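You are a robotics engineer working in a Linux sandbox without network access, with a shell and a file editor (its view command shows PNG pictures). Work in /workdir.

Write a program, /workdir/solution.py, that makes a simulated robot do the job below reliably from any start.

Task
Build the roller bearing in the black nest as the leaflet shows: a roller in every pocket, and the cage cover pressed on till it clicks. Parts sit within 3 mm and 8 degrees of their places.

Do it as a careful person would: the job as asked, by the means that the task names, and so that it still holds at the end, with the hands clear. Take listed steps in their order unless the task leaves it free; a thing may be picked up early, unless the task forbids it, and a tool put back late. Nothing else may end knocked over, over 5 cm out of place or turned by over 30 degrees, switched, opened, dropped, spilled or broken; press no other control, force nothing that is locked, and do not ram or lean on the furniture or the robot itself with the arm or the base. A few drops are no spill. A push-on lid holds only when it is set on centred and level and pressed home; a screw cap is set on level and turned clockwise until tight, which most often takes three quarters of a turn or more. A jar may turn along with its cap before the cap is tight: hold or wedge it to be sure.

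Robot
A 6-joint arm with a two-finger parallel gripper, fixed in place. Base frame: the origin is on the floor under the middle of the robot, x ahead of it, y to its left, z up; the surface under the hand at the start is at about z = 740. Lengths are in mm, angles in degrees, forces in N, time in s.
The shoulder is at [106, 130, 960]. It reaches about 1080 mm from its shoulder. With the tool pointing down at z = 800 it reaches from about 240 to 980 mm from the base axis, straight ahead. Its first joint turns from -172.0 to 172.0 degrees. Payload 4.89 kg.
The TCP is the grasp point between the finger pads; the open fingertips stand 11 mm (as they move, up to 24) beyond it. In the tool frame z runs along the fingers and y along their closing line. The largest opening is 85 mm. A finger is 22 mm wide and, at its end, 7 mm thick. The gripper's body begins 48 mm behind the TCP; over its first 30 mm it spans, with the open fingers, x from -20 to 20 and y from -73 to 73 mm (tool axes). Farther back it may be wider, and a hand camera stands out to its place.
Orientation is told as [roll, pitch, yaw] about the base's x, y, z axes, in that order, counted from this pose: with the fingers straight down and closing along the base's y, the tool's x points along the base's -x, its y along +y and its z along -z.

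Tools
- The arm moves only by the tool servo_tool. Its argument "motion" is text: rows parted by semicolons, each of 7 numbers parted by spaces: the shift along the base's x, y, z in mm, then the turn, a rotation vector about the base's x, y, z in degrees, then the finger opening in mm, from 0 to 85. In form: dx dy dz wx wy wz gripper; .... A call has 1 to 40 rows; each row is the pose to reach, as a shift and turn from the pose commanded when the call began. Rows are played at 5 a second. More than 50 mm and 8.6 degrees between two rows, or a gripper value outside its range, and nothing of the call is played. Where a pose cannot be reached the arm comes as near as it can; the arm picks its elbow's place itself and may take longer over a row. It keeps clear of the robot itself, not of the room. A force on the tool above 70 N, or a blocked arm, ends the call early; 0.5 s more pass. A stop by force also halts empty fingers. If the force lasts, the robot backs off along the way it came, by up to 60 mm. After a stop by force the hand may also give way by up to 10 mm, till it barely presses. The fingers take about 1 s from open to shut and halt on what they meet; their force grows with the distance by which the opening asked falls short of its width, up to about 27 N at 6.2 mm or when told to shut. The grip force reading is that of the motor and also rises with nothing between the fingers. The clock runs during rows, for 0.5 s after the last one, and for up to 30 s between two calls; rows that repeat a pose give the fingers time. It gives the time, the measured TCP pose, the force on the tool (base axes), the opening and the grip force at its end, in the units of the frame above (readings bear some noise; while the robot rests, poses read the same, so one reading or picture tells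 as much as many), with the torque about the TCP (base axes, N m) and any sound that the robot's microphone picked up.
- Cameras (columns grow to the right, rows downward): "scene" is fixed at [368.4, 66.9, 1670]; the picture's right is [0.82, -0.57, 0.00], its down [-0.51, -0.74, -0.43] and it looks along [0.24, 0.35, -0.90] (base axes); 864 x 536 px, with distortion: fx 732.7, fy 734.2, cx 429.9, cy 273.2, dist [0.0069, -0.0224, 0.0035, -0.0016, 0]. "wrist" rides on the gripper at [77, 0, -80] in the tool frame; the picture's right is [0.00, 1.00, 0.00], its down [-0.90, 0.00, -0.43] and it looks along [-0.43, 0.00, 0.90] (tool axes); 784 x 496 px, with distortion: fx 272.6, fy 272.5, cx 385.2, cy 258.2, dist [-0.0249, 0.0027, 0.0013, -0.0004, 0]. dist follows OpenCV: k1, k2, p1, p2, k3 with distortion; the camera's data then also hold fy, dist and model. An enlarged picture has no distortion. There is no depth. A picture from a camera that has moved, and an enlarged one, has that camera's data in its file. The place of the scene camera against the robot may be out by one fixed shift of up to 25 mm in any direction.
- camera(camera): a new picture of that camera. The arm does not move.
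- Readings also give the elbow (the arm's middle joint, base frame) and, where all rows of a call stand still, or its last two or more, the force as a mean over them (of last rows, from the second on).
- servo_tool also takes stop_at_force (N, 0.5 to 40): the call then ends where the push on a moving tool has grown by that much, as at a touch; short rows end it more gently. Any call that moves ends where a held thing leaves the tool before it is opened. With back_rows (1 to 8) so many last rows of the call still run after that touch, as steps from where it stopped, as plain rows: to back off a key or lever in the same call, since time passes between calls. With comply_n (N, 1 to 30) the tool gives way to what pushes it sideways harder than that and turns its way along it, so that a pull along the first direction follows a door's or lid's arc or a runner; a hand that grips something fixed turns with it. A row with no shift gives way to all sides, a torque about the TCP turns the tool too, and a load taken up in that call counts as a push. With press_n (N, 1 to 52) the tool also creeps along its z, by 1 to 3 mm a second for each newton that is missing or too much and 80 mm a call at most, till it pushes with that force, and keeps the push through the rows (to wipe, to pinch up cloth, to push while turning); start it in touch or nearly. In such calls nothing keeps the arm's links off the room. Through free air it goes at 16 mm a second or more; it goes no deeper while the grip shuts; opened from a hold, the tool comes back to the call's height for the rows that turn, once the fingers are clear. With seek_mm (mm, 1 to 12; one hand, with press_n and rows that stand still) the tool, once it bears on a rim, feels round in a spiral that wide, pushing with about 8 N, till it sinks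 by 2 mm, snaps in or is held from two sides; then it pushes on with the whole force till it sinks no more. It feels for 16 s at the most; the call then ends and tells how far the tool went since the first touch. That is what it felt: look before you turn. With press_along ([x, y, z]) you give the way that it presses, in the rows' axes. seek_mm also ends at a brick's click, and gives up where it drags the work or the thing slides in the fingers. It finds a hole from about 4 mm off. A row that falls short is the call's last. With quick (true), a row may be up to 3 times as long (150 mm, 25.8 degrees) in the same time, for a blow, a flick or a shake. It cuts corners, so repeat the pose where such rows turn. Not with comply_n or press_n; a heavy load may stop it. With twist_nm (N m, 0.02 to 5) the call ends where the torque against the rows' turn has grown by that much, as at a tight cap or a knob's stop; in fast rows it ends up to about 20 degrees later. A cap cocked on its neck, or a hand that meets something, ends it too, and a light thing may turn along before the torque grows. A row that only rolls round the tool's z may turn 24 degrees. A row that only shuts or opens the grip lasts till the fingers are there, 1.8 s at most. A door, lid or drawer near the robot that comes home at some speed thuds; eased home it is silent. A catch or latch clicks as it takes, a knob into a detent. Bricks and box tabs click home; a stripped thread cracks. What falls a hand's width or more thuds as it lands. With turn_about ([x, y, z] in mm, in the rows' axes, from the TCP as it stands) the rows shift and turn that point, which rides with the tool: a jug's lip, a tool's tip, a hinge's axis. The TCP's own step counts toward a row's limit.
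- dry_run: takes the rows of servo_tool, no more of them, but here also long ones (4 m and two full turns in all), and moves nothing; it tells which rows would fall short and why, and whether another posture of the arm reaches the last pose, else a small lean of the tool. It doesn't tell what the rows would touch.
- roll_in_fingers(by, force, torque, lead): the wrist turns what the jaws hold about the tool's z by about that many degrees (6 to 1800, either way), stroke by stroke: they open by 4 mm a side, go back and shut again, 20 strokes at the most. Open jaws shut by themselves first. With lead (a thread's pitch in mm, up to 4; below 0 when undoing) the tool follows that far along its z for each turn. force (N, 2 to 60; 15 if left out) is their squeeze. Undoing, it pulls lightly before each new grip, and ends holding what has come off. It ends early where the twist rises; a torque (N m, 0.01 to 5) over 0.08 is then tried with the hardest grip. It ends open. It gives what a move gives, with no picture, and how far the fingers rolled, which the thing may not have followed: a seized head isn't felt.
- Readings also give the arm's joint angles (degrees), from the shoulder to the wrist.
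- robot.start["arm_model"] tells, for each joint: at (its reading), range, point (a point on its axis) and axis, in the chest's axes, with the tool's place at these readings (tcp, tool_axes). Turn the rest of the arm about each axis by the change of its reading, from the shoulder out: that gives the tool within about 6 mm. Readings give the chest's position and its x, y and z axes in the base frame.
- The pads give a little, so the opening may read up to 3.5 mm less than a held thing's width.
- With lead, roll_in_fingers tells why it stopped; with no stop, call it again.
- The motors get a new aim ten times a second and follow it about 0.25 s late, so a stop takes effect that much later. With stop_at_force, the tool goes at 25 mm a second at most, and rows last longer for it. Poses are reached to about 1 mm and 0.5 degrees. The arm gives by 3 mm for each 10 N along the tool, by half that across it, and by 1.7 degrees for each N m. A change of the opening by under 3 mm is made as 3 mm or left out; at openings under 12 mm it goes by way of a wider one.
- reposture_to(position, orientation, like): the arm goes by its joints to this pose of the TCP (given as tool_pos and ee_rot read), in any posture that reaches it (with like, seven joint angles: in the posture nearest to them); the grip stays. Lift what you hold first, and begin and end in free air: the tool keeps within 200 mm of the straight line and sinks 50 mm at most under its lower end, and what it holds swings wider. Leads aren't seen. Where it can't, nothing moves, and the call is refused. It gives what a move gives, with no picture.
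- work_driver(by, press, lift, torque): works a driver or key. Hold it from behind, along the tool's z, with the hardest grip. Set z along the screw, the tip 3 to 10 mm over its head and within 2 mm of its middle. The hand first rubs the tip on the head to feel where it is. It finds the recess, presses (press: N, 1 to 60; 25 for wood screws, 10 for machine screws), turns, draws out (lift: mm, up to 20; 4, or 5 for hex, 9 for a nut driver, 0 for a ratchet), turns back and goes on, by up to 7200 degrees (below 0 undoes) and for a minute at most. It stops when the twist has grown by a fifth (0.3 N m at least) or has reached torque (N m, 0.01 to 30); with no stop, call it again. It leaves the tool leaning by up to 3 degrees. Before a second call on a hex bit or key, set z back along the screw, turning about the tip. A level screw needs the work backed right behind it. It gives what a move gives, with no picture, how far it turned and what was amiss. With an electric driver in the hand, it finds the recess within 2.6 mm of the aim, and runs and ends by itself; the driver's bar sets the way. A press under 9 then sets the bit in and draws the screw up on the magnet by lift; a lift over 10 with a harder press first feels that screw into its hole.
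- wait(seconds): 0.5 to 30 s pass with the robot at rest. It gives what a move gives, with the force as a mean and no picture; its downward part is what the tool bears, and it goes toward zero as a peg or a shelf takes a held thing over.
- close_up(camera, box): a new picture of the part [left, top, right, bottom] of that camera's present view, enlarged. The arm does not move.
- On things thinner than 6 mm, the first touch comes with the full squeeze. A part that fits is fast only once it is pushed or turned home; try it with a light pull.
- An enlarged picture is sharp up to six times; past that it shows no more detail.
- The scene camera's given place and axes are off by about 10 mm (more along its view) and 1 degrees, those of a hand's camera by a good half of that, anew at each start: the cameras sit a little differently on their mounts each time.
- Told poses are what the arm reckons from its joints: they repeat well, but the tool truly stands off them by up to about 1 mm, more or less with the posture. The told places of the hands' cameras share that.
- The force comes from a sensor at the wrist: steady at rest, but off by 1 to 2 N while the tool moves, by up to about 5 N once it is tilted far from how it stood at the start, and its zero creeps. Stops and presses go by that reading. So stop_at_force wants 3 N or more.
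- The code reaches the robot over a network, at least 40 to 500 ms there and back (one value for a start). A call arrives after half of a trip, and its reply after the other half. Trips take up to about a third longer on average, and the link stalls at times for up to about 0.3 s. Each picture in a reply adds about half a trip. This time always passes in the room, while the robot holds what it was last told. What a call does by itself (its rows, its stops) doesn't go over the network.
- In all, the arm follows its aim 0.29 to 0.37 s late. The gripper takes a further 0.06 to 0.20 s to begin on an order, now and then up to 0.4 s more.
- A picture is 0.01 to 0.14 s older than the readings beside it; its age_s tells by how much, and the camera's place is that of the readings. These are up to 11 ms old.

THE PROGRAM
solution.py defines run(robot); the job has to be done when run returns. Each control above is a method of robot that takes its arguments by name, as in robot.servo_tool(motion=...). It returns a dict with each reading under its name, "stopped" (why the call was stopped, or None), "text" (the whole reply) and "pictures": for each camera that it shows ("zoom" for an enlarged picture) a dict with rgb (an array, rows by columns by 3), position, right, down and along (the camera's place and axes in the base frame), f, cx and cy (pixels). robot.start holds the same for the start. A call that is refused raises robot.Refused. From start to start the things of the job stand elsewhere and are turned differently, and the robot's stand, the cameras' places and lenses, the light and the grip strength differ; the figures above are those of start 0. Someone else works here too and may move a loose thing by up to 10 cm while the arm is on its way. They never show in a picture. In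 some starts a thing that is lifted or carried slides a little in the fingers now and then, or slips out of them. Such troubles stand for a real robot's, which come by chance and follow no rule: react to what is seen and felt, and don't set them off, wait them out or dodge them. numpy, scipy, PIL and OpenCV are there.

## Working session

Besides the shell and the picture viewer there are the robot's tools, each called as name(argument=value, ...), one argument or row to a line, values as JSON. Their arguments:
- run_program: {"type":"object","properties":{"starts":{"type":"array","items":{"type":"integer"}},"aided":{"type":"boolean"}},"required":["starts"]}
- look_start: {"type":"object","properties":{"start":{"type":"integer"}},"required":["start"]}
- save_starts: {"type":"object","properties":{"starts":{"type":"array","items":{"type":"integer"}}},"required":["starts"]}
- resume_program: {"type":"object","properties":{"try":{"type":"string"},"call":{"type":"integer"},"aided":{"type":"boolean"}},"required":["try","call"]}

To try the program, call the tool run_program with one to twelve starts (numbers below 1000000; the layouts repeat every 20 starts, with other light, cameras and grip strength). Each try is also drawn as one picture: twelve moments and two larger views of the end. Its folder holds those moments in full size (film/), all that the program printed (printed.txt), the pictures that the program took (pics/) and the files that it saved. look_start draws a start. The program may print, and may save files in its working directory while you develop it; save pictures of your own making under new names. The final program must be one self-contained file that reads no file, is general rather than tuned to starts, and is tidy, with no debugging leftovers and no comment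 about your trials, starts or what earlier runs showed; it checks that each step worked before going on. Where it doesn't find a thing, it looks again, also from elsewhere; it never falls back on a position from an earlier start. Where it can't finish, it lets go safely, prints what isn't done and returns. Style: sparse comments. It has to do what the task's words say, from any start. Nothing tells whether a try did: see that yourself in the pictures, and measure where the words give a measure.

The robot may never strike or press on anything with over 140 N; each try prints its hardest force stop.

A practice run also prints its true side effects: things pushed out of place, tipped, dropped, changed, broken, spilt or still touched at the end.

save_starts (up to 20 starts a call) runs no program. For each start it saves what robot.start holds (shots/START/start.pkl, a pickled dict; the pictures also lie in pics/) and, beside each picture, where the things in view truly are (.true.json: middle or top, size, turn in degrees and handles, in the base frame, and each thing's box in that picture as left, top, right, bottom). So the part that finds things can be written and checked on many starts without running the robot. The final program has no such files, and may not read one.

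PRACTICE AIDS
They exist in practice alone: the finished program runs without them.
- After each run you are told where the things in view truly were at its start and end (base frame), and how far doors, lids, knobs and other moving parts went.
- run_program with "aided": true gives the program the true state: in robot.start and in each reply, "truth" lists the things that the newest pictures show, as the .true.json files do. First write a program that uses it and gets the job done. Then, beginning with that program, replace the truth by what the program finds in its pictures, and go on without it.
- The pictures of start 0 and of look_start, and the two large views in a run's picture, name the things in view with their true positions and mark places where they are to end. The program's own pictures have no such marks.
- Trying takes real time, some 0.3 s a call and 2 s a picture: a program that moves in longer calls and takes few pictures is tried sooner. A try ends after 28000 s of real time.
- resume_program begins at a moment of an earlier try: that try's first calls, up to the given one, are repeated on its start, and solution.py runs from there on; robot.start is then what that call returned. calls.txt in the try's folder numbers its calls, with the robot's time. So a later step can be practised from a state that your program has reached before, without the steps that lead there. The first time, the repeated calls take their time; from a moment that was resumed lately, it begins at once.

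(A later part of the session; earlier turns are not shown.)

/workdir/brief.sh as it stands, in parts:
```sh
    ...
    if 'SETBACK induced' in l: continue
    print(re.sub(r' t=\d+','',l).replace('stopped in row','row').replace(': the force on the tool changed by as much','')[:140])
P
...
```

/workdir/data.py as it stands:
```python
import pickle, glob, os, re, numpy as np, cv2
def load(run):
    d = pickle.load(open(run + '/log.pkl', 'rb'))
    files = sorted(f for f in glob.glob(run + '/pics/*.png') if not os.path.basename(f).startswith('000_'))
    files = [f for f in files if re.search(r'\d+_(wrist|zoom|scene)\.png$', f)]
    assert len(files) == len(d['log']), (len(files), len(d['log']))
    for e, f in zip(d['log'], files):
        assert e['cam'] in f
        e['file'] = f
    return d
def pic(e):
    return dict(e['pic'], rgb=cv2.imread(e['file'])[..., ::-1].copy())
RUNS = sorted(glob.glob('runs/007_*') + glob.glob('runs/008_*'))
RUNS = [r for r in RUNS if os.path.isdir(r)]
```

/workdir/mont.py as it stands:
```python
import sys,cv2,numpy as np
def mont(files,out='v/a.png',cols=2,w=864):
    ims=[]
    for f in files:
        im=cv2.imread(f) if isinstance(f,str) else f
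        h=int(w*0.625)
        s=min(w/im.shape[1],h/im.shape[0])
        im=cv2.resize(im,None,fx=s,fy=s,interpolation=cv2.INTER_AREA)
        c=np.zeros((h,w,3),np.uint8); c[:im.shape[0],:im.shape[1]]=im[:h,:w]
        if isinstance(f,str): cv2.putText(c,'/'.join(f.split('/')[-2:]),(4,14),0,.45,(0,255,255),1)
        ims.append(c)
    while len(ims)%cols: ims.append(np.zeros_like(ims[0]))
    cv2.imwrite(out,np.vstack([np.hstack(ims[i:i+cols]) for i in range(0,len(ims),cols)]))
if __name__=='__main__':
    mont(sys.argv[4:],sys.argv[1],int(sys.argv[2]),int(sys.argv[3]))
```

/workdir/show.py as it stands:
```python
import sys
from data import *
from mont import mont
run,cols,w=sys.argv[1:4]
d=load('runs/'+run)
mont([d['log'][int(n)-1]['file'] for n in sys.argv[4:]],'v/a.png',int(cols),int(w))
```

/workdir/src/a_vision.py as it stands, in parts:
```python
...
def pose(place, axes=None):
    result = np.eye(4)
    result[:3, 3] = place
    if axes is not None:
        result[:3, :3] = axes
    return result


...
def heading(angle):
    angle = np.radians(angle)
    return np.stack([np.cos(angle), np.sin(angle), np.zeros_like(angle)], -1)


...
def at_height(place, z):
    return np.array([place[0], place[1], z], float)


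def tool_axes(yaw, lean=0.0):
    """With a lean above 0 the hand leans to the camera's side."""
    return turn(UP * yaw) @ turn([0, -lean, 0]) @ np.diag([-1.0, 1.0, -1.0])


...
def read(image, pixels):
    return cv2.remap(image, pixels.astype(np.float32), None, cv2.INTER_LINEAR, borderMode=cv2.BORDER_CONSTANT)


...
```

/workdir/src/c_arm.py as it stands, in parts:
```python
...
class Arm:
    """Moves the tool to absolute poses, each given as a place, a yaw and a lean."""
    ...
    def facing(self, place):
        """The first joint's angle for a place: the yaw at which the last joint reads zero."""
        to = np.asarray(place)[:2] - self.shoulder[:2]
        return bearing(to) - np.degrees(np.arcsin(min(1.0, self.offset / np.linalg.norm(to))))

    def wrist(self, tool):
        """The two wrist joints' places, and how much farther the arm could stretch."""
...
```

run_program(
  starts=[2,5,8,9],
  aided=true,
)

```text
start 2: the program ran to its end; ended at 270 s after 147 calls; force stops 0; side effects: none; picture: runs/012_start2/film.png
truly, at the start (base frame, mm): outer ring middle [705.0, 501.0, 753.0], turned -167.0 degrees; inner ring middle [483.0, 447.0, 753.0], turned -115.0 degrees; brass cage middle [676.0, 718.0, 752.0], turned -6.0 degrees; steel roller middle [756.0, 218.0, 750.0], turned -26.0 degrees; steel roller middle [530.0, 376.0, 750.0], turned -81.0 degrees; steel roller middle [734.0, 39.0, 750.0], turned 86.0 degrees; steel roller middle [737.0, 110.0, 750.0], turned 16.0 degrees; steel roller middle [787.0, 197.0, 750.0], turned -27.0 degrees; steel roller middle [455.0, 195.0, 750.0], turned 107.0 degrees; steel roller middle [807.0, 365.0, 750.0], turned 109.0 degrees; steel roller middle [778.0, 462.0,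 750.0], turned 46.0 degrees; steel roller middle [568.0, 247.0, 750.0], turned 36.0 degrees; brass cage cover middle [674.0, 611.0, 760.0], turned -85.0 degrees; roller holder middle [657.0, 170.0, 747.0], turned -90.0 degrees; bearing nest middle [637.0, 360.0, 761.0], turned -90.0 degrees
truly, at the end (base frame, mm): outer ring middle [637.0, 360.0, 773.0], turned -178.0 degrees; inner ring middle [483.0, 447.0, 753.0], turned -115.0 degrees; brass cage middle [707.0, 780.0, 752.0], turned -8.0 degrees; steel roller middle [756.0, 218.0, 750.0], turned -26.0 degrees; steel roller middle [530.0, 376.0, 750.0], turned -81.0 degrees; steel roller middle [734.0, 39.0, 750.0], turned 86.0 degrees; steel roller middle [737.0, 110.0, 750.0], turned 16.0 degrees; steel roller middle [787.0, 197.0, 750.0], turned -27.0 degrees; steel roller middle [455.0, 195.0, 750.0], turned 107.0 degrees; steel roller middle [807.0, 365.0, 750.0], turned 109.0 degrees; steel roller middle [778.0, 462.0, 750.0], turned 46.0 degrees; steel roller middle [568.0, 247.0, 750.0], turned 36.0 degrees; brass cage cover middle [674.0, 611.0, 760.0], turned -85.0 degrees; bearing nest middle [637.0, 360.0, 761.0], turned -90.0 degrees; roller holder middle [657.0, 170.0, 747.0], turned -90.0 degrees; leaflet middle [931.0, 360.0, 873.0], turned -90.0 degrees
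FAILED Trouble('no cage could be picked up') 147

start 5: the program ran to its end; ended at 341 s after 200 calls; force stops 0; side effects: none; picture: runs/012_start5/film.png
truly, at the start (base frame, mm): outer ring middle [579.0, 691.0, 753.0], turned -171.0 degrees; inner ring middle [669.0, 760.0, 753.0], turned -92.0 degrees; brass cage middle [818.0, 524.0, 752.0], turned -69.0 degrees; steel roller middle [520.0, 273.0, 750.0], turned 98.0 degrees; steel roller middle [832.0, 384.0, 750.0], turned 52.0 degrees; steel roller middle [590.0, 299.0, 750.0], turned 156.0 degrees; steel roller middle [659.0, 108.0, 750.0], turned -28.0 degrees; steel roller middle [789.0, 391.0, 750.0], turned -67.0 degrees; steel roller middle [588.0, 249.0, 750.0], turned -171.0 degrees; steel roller middle [496.0, 186.0, 750.0], turned -154.0 degrees; steel roller middle [801.0, 246.0, 750.0], turned -124.0 degrees; steel roller middle [568.0, 422.0, 750.0], turned -108.0 degrees; brass cage cover middle [749.0, 627.0, 760.0], turned -62.0 degrees
truly, at the end (base frame, mm): outer ring middle [687.0, 410.0, 773.0], turned 62.0 degrees; inner ring middle [659.0, 538.0, 758.0], turned 40.0 degrees; brass cage middle [686.0, 411.0, 772.0], turned -52.0 degrees; steel roller middle [520.0, 273.0, 750.0], turned 98.0 degrees; steel roller middle [832.0, 384.0, 750.0], turned 52.0 degrees; steel roller middle [590.0, 299.0, 750.0], turned 156.0 degrees; steel roller middle [659.0, 108.0, 750.0], turned -28.0 degrees; steel roller middle [789.0, 391.0, 750.0], turned -67.0 degrees; steel roller middle [588.0, 249.0, 750.0], turned -171.0 degrees; steel roller middle [496.0, 186.0, 750.0], turned -154.0 degrees; steel roller middle [801.0, 246.0, 750.0], turned -124.0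 degrees; steel roller middle [568.0, 422.0, 750.0], turned -108.0 degrees; brass cage cover middle [749.0, 627.0, 760.0], turned -62.0 degrees; bearing nest middle [687.0, 410.0, 761.0], turned -90.0 degrees; roller holder middle [707.0, 220.0, 747.0], turned -90.0 degrees; leaflet middle [981.0, 410.0, 873.0], turned -90.0 degrees
FAILED Trouble('no inner ring could be picked up') 200

start 8: the program ran to its end; ended at 330 s after 180 calls; force stops 0; side effects: none; picture: runs/012_start8/film.png
truly, at the start (base frame, mm): outer ring middle [686.0, 725.0, 753.0], turned -60.0 degrees; inner ring middle [560.0, 407.0, 753.0], turned 71.0 degrees; brass cage middle [540.0, 496.0, 752.0], turned 62.0 degrees; steel roller middle [529.0, 165.0, 750.0], turned -19.0 degrees; steel roller middle [724.0, 53.0, 750.0], turned 178.0 degrees; steel roller middle [632.0, 4.0, 750.0], turned 129.0 degrees; steel roller middle [782.0, 436.0, 750.0], turned 107.0 degrees; steel roller middle [596.0, 242.0, 750.0], turned -18.0 degrees; steel roller middle [671.0, 265.0, 750.0], turned -169.0 degrees; steel roller middle [709.0, 257.0, 750.0], turned -177.0 degrees; steel roller middle [612.0, 203.0, 750.0], turned 89.0 degrees; steel roller middle [553.0, 307.0, 750.0], turned -88.0 degrees; brass cage cover middle [768.0, 585.0, 760.0], turned -94.0 degrees; bearing nest middle [687.0, 360.0, 761.0], turned -90.0 degrees; ring pedestal middle [768.0, 585.0, 750.0], turned -94.0 degrees
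truly, at the end (base frame, mm): outer ring middle [687.0, 360.0, 773.0], turned -12.0 degrees; inner ring middle [560.0, 407.0, 753.0], turned 71.0 degrees; brass cage middle [650.0, 452.0, 769.0], turned 3.0 degrees; steel roller middle [529.0, 165.0, 750.0], turned -19.0 degrees; steel roller middle [724.0, 53.0, 750.0], turned 178.0 degrees; steel roller middle [632.0, 4.0, 750.0], turned 129.0 degrees; steel roller middle [782.0, 436.0, 750.0], turned 107.0 degrees; steel roller middle [596.0, 242.0, 750.0], turned -18.0 degrees; steel roller middle [671.0, 265.0, 750.0], turned -169.0 degrees; steel roller middle [709.0, 257.0, 750.0], turned -177.0 degrees; steel roller middle [612.0, 203.0, 750.0], turned 89.0 degrees; steel roller middle [553.0, 307.0, 750.0], turned -88.0 degrees; brass cage cover middle [768.0, 585.0, 760.0], turned -94.0 degrees; bearing nest middle [687.0, 360.0, 761.0], turned -90.0 degrees; roller holder middle [707.0, 170.0, 747.0], turned -90.0 degrees; leaflet middle [945.0, 471.0, 873.0], turned -82.0 degrees
FAILED Trouble('no cage could be picked up') 180

start 9: the program ran to its end; ended at 618 s after 366 calls; force stops 0; side effects: none; picture: runs/012_start9/film.png
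truly, at the start (base frame, mm): outer ring middle [467.0, 624.0, 753.0], turned -147.0 degrees; inner ring middle [603.0, 596.0, 753.0], turned -71.0 degrees; brass cage middle [765.0, 436.0, 752.0], turned 29.0 degrees; steel roller middle [697.0, 560.0, 750.0], turned -12.0 degrees; steel roller middle [433.0, 298.0, 750.0], turned -92.0 degrees; steel roller middle [503.0, 357.0, 750.0], turned -94.0 degrees; steel roller middle [727.0, 336.0, 750.0], turned 133.0 degrees; steel roller middle [776.0, 324.0, 750.0], turned 160.0 degrees; steel roller middle [478.0, 315.0, 750.0], turned -117.0 degrees; steel roller middle [571.0, 72.0, 750.0], turned -130.0 degrees; steel roller middle [720.0, 280.0, 750.0], turned -157.0 degrees; steel roller middle [529.0, 273.0, 750.0], turned 61.0 degrees; brass cage cover middle [702.0, 634.0, 760.0], turned -118.0 degrees; roller holder middle [657.0, 170.0, 747.0], turned -90.0 degrees; bearing nest middle [637.0, 360.0, 761.0], turned -90.0 degrees
truly, at the end (base frame, mm): outer ring middle [637.0, 360.0, 773.0], turned -100.0 degrees; inner ring middle [637.0, 360.0, 773.0], turned -165.0 degrees; brass cage middle [637.0, 360.0, 772.0], turned 31.0 degrees; steel roller middle [645.0, 383.0, 773.0], turned -58.0 degrees; steel roller middle [637.0, 335.0, 773.0], turned -102.0 degrees; steel roller middle [613.0, 355.0, 773.0], turned -90.0 degrees; steel roller middle [661.0, 356.0, 773.0], turned 149.0 degrees; steel roller middle [658.0, 372.0, 773.0], turned 175.0 degrees; steel roller middle [615.0, 371.0, 773.0], turned -130.0 degrees; steel roller middle [628.0, 382.0, 773.0], turned -104.0 degrees; steel roller middle [652.0, 341.0, 773.0], turned -151.0 degrees; steel roller middle [622.0, 341.0, 773.0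], turned 63.0 degrees; brass cage cover middle [637.0, 360.0, 787.0], turned 169.0 degrees; bearing nest middle [637.0, 360.0, 761.0], turned -90.0 degrees; leaflet middle [932.0, 341.0, 873.0], turned -90.0 degrees; roller holder middle [657.0, 170.0, 747.0], turned -90.0 degrees
finished 366 []
```

```bash
cd /workdir; for s in 2 5 8 9; do echo "== $s"; grep -v -E "nest check.* 0\.[4-7].$|gap |pockets|roller|Traceback|File|\^|raise|return|self\.|job" runs/012_start$s/debug.txt | sed -E 's/ t=[0-9]+//; s/stopped in row/row/; s/: the force on the tool changed by as much//' | cut -c1-130 | awk '!/choose/ || $NF+0>5 || /None/' | grep -v -E "again.* 0\.[5-8].$|insert.*False|state.*False|induced|mount|nest \[" ; done
```

```text
== 2
35/p17 standing outer ring [705.8 499.6 767.0] [-0.4 0.8 0.0] 0.64
35/p17 tilted [-0.4 0.8 -0.2] 0.31 0.65
42/p18 INDUCED DROP outer ring 6.43
46/p20 seated outer ring [-0.1 2.3 -3.9] 0.27
46/p20 state outer ring 1 ([640.9 367.9 785.0] 129.23)
49/p22 standing outer ring [640.4 367.6 810.0] [-2.2 -1.4 -9.4] 0.46
49/p22 tilted [-1.6 0.4 -13.0] 5.35 0.52
51/p23 again [-1.2 -0.8 0.0] 0.40
57/p25 in hand outer ring [2.4 -1.0 0.5] 0.23 [-3.6 0.1 8.3] [-3.6 -4.0 -0.0] 0.44
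   [59] row 16  [633.6, 358.0, 798.5] [-0.1, -0.4, -1.8] heard=None
59/p25 insert outer ring [634.8 357.9 794.7] True 3.80
63/p27 in hand outer ring [-0.6 0.2 0.5] 0.43 [-1.3 0.4 1.5] [-0.7 -2.4 0.0] 0.61
70/p29 seated outer ring [0.0 -0.4 -0.2] 0.71
70/p29 choose [675.8 715.6 764.0] ([676.3 716.3 775.5] 50.00 12 5.07)
73/p31 standing cage [675.8 717.1 764.0] [-0.2 0.5 0.0] 0.72
73/p31 tilted [-0.1 0.7 -0.5] 0.45 0.72
75/p32 again [0.1 2.7 0.0] 0.05
76/p32 choose [675.8 717.1 764.0] ([676.3 717.8 775.5] 50.00 12 5.06)
78/p33 choose [707.3 778.6 764.0] ([704.4 775.2 776.5] 50.00 27 11.02)
81/p35 standing cage [705.8 778.6 764.0] [0.7 1.0 0.0] 0.64
81/p35 tilted [1.1 1.5 -0.8] 0.57 0.67
81/p35 choose [706.4 779.6 764.0] None
81/p35 choose [705.8 778.6 764.0] ([702.9 775.2 776.5] 50.00 27 11.02)
84/p37 standing cage [705.8 778.6 764.0] [0.6 0.9 0.0] 0.65
84/p37 tilted [1.1 1.4 -0.8] 0.61 0.68
84/p37 choose [706.3 779.5 764.0] None
97/p43 choose [707.3 779.0 764.0] None
97/p43 choose [707.3 779.0 764.0] None
109/p49 choose [707.3 777.5 764.0] ([704.5 774.1 776.5] 50.00 27 15.65)
112/p51 standing cage [705.8 779.0 764.0] [0.6 0.8 0.0] 0.66
112/p51 tilted [1.0 1.3 -0.8] 0.56 0.68
112/p51 choose [706.4 779.8 764.0] None
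112/p51 choose [705.8 779.0 764.0] ([703.0 775.6 776.5] 50.00 27 11.02)
115/p53 standing cage [705.8 779.0 764.0] [0.4 0.7 0.0] 0.65
115/p53 tilted [0.9 1.2 -0.8] 0.61 0.68
115/p53 choose [706.3 779.7 764.0] None
128/p59 choose [707.3 777.5 764.0] ([704.5 774.1 776.5] 50.00 27 11.02)
131/p61 standing cage [705.8 779.0 764.0] [0.8 0.5 0.0] 0.65
131/p61 tilted [1.1 1.0 -0.6] 0.54 0.67
131/p61 choose [706.6 779.5 764.0] None
131/p61 choose [705.8 779.0 764.0] ([703.0 775.6 776.5] 50.00 27 11.02)
134/p63 standing cage [705.8 779.0 764.0] [0.6 0.9 0.0] 0.65
134/p63 tilted [1.0 1.3 -0.7] 0.59 0.68
134/p63 choose [706.4 779.9 764.0] None
147/p69 choose [707.3 779.0 764.0] None
147/p69 choose [707.3 779.0 764.0] None
    action()
<run_path>.Trouble: no cage could be picked up

== 5
34/p17 standing outer ring [578.7 691.4 767.0] [0.2 0.9 0.0] 0.63
34/p17 tilted [0.2 0.9 0.1] 0.24 0.63
41/p18 INDUCED DROP outer ring 30.88
45/p20 seated outer ring [-1.5 1.8 -6.0] 0.25
45/p20 state outer ring 1 ([666.6 476.4 785.0] 165.14)
48/p22 standing outer ring [664.3 489.3 787.0] [-2.6 -6.1 -7.1] 0.19
48/p22 tilted [1.9 2.5 -6.9] 26.24 0.61
48/p22 choose [666.2 491.7 780.1] ([666.7 489.6 783.4] 82.92 3 29.82)
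56/p23 INDUCED DROP outer ring 59.20
60/p25 seated outer ring [-1.4 1.2 -6.0] 0.27
60/p25 state outer ring 1 ([670.7 493.9 785.0] 111.93)
63/p27 standing outer ring [669.3 510.8 767.0] [-3.0 -1.0 0.0] 0.64
63/p27 tilted [-3.0 -0.9 -0.2] 0.61 0.65
71/p30 in hand outer ring [0.3 -0.1 -0.0] 0.50 [0.3 -0.1 -0.0] [-0.1 -0.6 0.0] 0.50
78/p32 seated outer ring [0.0 -0.1 -0.0] 0.67
81/p34 standing cage [817.2 524.9 764.0] [0.7 0.2 0.0] 0.65
81/p34 tilted [0.7 0.3 -0.1] 0.50 0.66
88/p35 INDUCED DROP cage 41.04
92/p37 seated cage [-2.7 -1.5 2.5] 0.13
92/p37 state cage 1 ([737.5 457.7 785.0] 130.93)
95/p39 standing cage [742.8 461.3 784.0] [-0.2 1.4 -10.6] 0.14
95/p39 tilted [7.6 6.9 -8.7] 33.18 0.52
95/p39 choose [750.4 468.2 775.3] ([754.4 470.7 787.0] 34.96 -12 10.70)
102/p40 INDUCED DROP cage 34.88
106/p42 seated cage [-2.7 -1.6 2.1] 0.13
106/p42 state cage 1 ([736.5 457.2 785.0] 133.80)
109/p44 standing cage [741.9 460.8 784.0] [-0.3 2.1 -9.3] 0.14
109/p44 tilted [7.9 7.3 -8.4] 34.11 0.49
109/p44 choose [749.7 468.0 775.6] ([753.9 470.2 787.4] 33.58 -12 16.52)
117/p47 in hand cage [0.6 -0.4 -0.5] 0.52 [0.9 -0.4 -1.0] [-0.1 0.4 0.8] 0.55
123/p49 seated cage [-1.3 1.0 0.7] 0.80
123/p49 choose [668.7 760.4 767.0] ([667.0 758.8 780.2] 45.00 18 7.25)
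126/p51 standing inner ring [668.7 760.4 767.0] [-0.0 0.1 0.0] 0.65
126/p51 tilted [-0.1 0.0 0.1] 0.27 0.65
126/p51 choose [668.6 760.5 767.0] ([667.0 758.9 780.2] 45.00 18 7.25)
133/p52 INDUCED DROP inner ring 28.51
137/p54 seated inner ring [-2.5 1.7 -6.0] 0.36
137/p54 state inner ring 1 None
140/p56 standing inner ring [683.7 527.9 767.0] [0.1 0.2 0.0] 0.67
140/p56 tilted [-0.1 0.1 0.3] 0.29 0.68
147/p57 INDUCED DROP inner ring 68.69
151/p59 seated inner ring [-2.5 1.8 -6.0] 0.35
151/p59 state inner ring 1 None
    action()
<run_path>.Trouble: no inner ring could be picked up

== 8
32/p15 choose [685.8 724.2 767.0] ([686.4 724.6 768.0] 37.50 15 6.11)
35/p17 standing outer ring [685.8 724.2 767.0] [0.4 0.6 0.0] 0.63
35/p17 tilted [0.5 0.6 -0.2] 0.21 0.64
35/p17 choose [686.2 724.8 767.0] ([686.9 725.2 768.0] 37.50 15 6.11)
42/p18 INDUCED DROP outer ring 6.89
46/p20 seated outer ring [0.6 1.9 -5.2] 0.40
46/p20 state outer ring 1 ([688.6 363.6 785.0] 105.10)
49/p22 standing outer ring [688.7 363.1 810.0] [-3.3 -3.0 -8.2] 0.41
49/p22 tilted [-4.3 -3.8 -8.7] 9.82 0.51
52/p23 again [0.4 4.7 0.0] 0.41
59/p25 in hand outer ring [1.8 0.9 0.5] 0.24 [-3.6 0.7 7.7] [-2.7 -4.1 -0.0] 0.40
   [61] row 16  [685.1, 357.6, 800.3] [-2.8, 0.9, -0.6] heard=None
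61/p25 insert outer ring [685.2 356.9 794.2] True 6.11
65/p27 in hand outer ring [-0.4 -0.1 0.4] 0.41 [-2.1 -0.5 2.3] [-1.1 -3.7 0.0] 0.59
72/p29 seated outer ring [-0.1 -0.4 -0.1] 0.69
75/p31 standing cage [540.3 496.2 764.0] [0.5 -0.8 0.0] 0.72
75/p31 tilted [0.6 -1.1 0.7] 0.61 0.75
78/p32 again [2.0 -4.7 0.0] 0.05
84/p35 standing cage [588.3 527.7 764.0] [0.3 0.6 0.0] 0.72
84/p35 tilted [0.2 0.6 0.2] 0.36 0.73
91/p36 INDUCED DROP cage 38.40
95/p38 seated cage [-1.3 -2.4 3.1] 0.13
95/p38 state cage 1 ([655.8 441.1 785.0] 136.00)
95/p38 choose [647.9 459.6 764.0] ([647.9 459.6 773.7] -50.00 0 7.15)
98/p40 standing cage [647.9 459.6 764.0] [0.2 0.2 15.1] 0.11
98/p40 tilted [2.8 -3.4 2.4] 34.65 0.14
101/p42 seated cage [0.2 -2.8 2.9] 0.13
101/p42 state cage 1 ([656.9 441.5 785.0] 136.49)
101/p42 choose [649.3 459.9 764.0] ([649.3 459.9 773.7] -50.00 0 14.12)
104/p44 standing cage [649.3 459.9 764.0] [2.8 -4.6 0.0] 0.09
104/p44 tilted [-1.9 -19.0 -7.9] 41.26 0.15
107/p46 seated cage [-1.7 -2.5 2.5] 0.12
107/p46 state cage 1 ([656.2 441.1 785.0] 136.33)
107/p46 choose [648.4 459.5 764.0] ([648.4 459.5 773.7] -50.00 0 10.55)
110/p48 standing cage [648.4 459.5 764.0] [3.7 -4.3 0.0] 0.10
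110/p48 tilted [0.1 -10.3 11.3] 29.85 0.15
113/p50 seated cage [-1.8 -2.1 3.1] 0.13
113/p50 state cage 1 ([656.5 440.9 785.0] 136.11)
113/p50 choose [648.9 459.3 764.0] ([648.9 459.3 773.7] -50.00 0 11.09)
116/p52 standing cage [648.9 459.3 764.0] [3.1 -4.2 0.0] 0.09
116/p52 tilted [-0.3 -10.5 10.9] 30.14 0.15
119/p54 seated cage [-1.5 -2.3 3.2] 0.12
119/p54 state cage 1 ([656.7 441.7 785.0] 135.98)
119/p54 choose [649.2 460.1 764.0] ([649.2 460.1 773.7] -50.00 0 14.20)
122/p56 standing cage [649.2 460.1 764.0] [-0.5 -1.9 11.7] 0.11
122/p56 tilted [15.9 -9.3 -14.9] 30.33 0.14
125/p58 seated cage [-1.9 -2.4 2.0] 0.12
125/p58 state cage 1 ([656.3 441.0 785.0] 136.39)
125/p58 choose [648.7 459.3 764.0] ([648.7 459.3 773.7] -50.00 0 10.89)
128/p60 standing cage [648.7 459.3 764.0] [-0.0 -1.4 12.3] 0.11
128/p60 tilted [-0.0 -11.1 9.8] 30.44 0.14
131/p62 seated cage [-1.8 -2.1 2.8] 0.12
    action()
<run_path>.Trouble: no cage could be picked up

== 9
35/p17 standing outer ring [468.0 622.3 767.0] [-0.4 1.3 0.0] 0.65
35/p17 tilted [-0.4 1.3 -0.1] 0.50 0.66
42/p18 INDUCED DROP outer ring 2.70
46/p20 seated outer ring [-0.3 2.7 0.7] 0.30
46/p20 state outer ring 1 ([633.5 364.6 785.0] 125.04)
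49/p22 standing outer ring [634.0 364.0 810.0] [-6.0 -3.3 -7.1] 0.31
49/p22 tilted [-3.9 -3.4 -10.7] 12.46 0.51
52/p23 again [0.8 4.7 0.0] 0.38
59/p25 in hand outer ring [2.3 1.0 0.5] 0.25 [-3.6 -0.2 7.0] [0.6 -4.7 -0.0] 0.43
   [61] row 16  [633.6, 359.0, 796.4] [0.2, 0.5, -1.9] heard=None
61/p25 insert outer ring [635.0 359.0 793.5] True 2.85
65/p27 in hand outer ring [-0.3 -0.1 0.2] 0.42 [-1.4 0.2 1.4] [0.1 -2.7 -0.0] 0.56
72/p29 seated outer ring [0.4 0.4 -0.2] 0.70
75/p31 standing cage [765.0 434.8 764.0] [0.3 0.7 0.0] 0.70
75/p31 tilted [0.4 0.7 -0.2] 0.50 0.71
82/p32 INDUCED DROP cage 16.14
86/p34 seated cage [2.8 -1.4 1.6] 0.13
86/p34 state cage 1 ([675.2 386.0 785.0] 127.44)
89/p36 standing cage [678.6 388.7 811.0] [-4.5 -4.0 -10.4] 0.12
89/p36 tilted [2.6 -0.0 -12.7] 45.91 0.43
89/p36 choose [681.2 388.7 798.3] ([688.9 392.8 806.0] 30.53 -33 7.82)
97/p37 INDUCED DROP cage 5.19
101/p39 seated cage [-2.0 -2.4 1.4] 0.14
101/p39 state cage 1 ([651.0 367.5 785.0] 91.81)
104/p41 standing cage [649.8 366.5 811.0] [1.4 3.7 0.0] 0.67
104/p41 tilted [1.3 3.7 0.1] 0.76 0.69
112/p44 in hand cage [0.9 0.4 0.1] 0.66 [0.9 0.4 0.1] [-0.4 -0.6 -0.3] 0.67
119/p46 seated cage [0.1 -0.3 0.3] 0.81
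122/p48 standing inner ring [603.0 595.3 767.0] [0.6 0.1 0.0] 0.67
122/p48 tilted [0.4 -0.0 0.4] 0.57 0.67
129/p49 INDUCED DROP inner ring 10.82
133/p51 seated inner ring [1.8 -1.8 -1.7] 0.23
133/p51 state inner ring 1 ([633.2 374.0 785.0] -172.93)
136/p53 standing inner ring [633.8 372.0 814.0] [2.9 2.3 -4.0] 0.55
136/p53 tilted [1.3 0.9 -1.5] 7.33 0.71
145/p56 in hand inner ring [-0.6 0.1 0.3] 0.59 [-0.6 0.2 0.3] [0.4 -0.6 0.0] 0.60
152/p58 seated inner ring [-0.4 0.1 -1.0] 0.72
   [234] row 11  [658.1, 372.4, 819.8] [0.3, -0.1, 0.3] heard=None
   [239] row 11  [658.6, 372.0, 820.0] [0.7, 0.2, -0.5] heard=None
   [245] row 10  [661.2, 373.2, 821.7] [0.7, 0.4, 0.9] heard=None
329/p129 standing cover [703.5 632.8 763.0] [-1.6 0.7 0.0] 0.71
329/p129 tilted [-1.7 0.7 0.0] 0.21 0.71
337/p130 INDUCED DROP cover 2.86
341/p132 seated cover [-1.6 -2.3 -0.4] 0.27
341/p132 state cover 1 ([640.1 369.9 785.0] 130.64)
341/p132 choose [640.1 369.5 793.0] ([640.2 369.9 808.2] 75.00 3 6.14)
344/p134 standing cover [640.1 369.5 793.0] [-0.1 1.7 0.0] 0.68
344/p134 tilted [-0.1 1.6 0.2] 0.39 0.72
352/p137 in hand cover [-0.1 0.2 -0.2] 0.58 [-0.1 0.2 -0.2] [-0.2 -0.2 -0.0] 0.59
359/p139 seated cover [-0.3 -0.5 1.3] 0.77
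   [362] row 17  [637.2, 359.7, 811.7] [0.6, 0.9, 0.0] heard=snap
362/p139 press (637.20 359.70 811.70) snap
366/p141 seated cover [-0.2 -0.1 0.3] 0.79
```

```bash
cd /workdir; cat > t16.py <<'E'
for f in 'a_vision b_chart c_arm'.split(): exec(open(f'src/{f}.py').read())
import pickle
class R: start=pickle.load(open('shots/2/start.pkl','rb'))
a=Arm(R); print(a.shoulder,a.offset,a.span,a.wrist_link,a.hand_length)
m=R.start['arm_model']; print(np.round(m['point']), np.round(m['axis'],2), m['range'], m['at'])
for z in (775,800,820,855):
    row=[]
    for lean in (0,10,20,27,35,45,60):
        for r in range(1200,500,-2):
            p=at_height(a.shoulder+r*heading(47.0),z)
            if a.wrist(pose(p,tool_axes(a.facing(p),lean)))[2]>=0: break
        row.append(r)
    print(z,row)
E
python3 t16.py; python3 show.py 012_start8 3 520 37 39 40; cp v/a.png v/b.png; python3 show.py 012_start5 3 520 58 60 63; python3 -c "
import cv2,numpy as np; cv2.imwrite('v/a.png',np.vstack([cv2.imread('v/b.png'),cv2.imread('v/a.png')]))"
```

```text
[ 60.    0.  959.9] 133.87912 817.0176813435519 99.76818130045271 242.3
[[ 60.   0.   0.]
 [ 86. 136.   0.]
 [ 86. 136.   0.]
 [ 52.   9. 425.]
 [421. -61. 312.]
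 [444.  63. 312.]
 [542.  45. 212.]] [[ 0.    0.    1.  ]
 [ 0.19  0.98  0.  ]
 [ 0.    0.    0.  ]
 [ 0.19  0.98  0.  ]
 [-0.19 -0.98  0.  ]
 [-0.98  0.19  0.  ]
 [-0.   -0.   -1.  ]] [[-170.0, 170.0], [-95.0, 112.0], [0.0, 0.0], [2.0, 164.0], [-66.0, 273.0], [-170.0, 170.0], [-175.0, 175.0]] [-10.76, -1.3, 0.0, 108.0, 106.58, 90.06, -10.84]
775 [924, 964, 1002, 1024, 1044, 1062, 1070]
800 [922, 964, 1000, 1024, 1046, 1064, 1074]
820 [920, 962, 1000, 1024, 1046, 1066, 1078]
855 [914, 958, 996, 1022, 1044, 1066, 1082]
```

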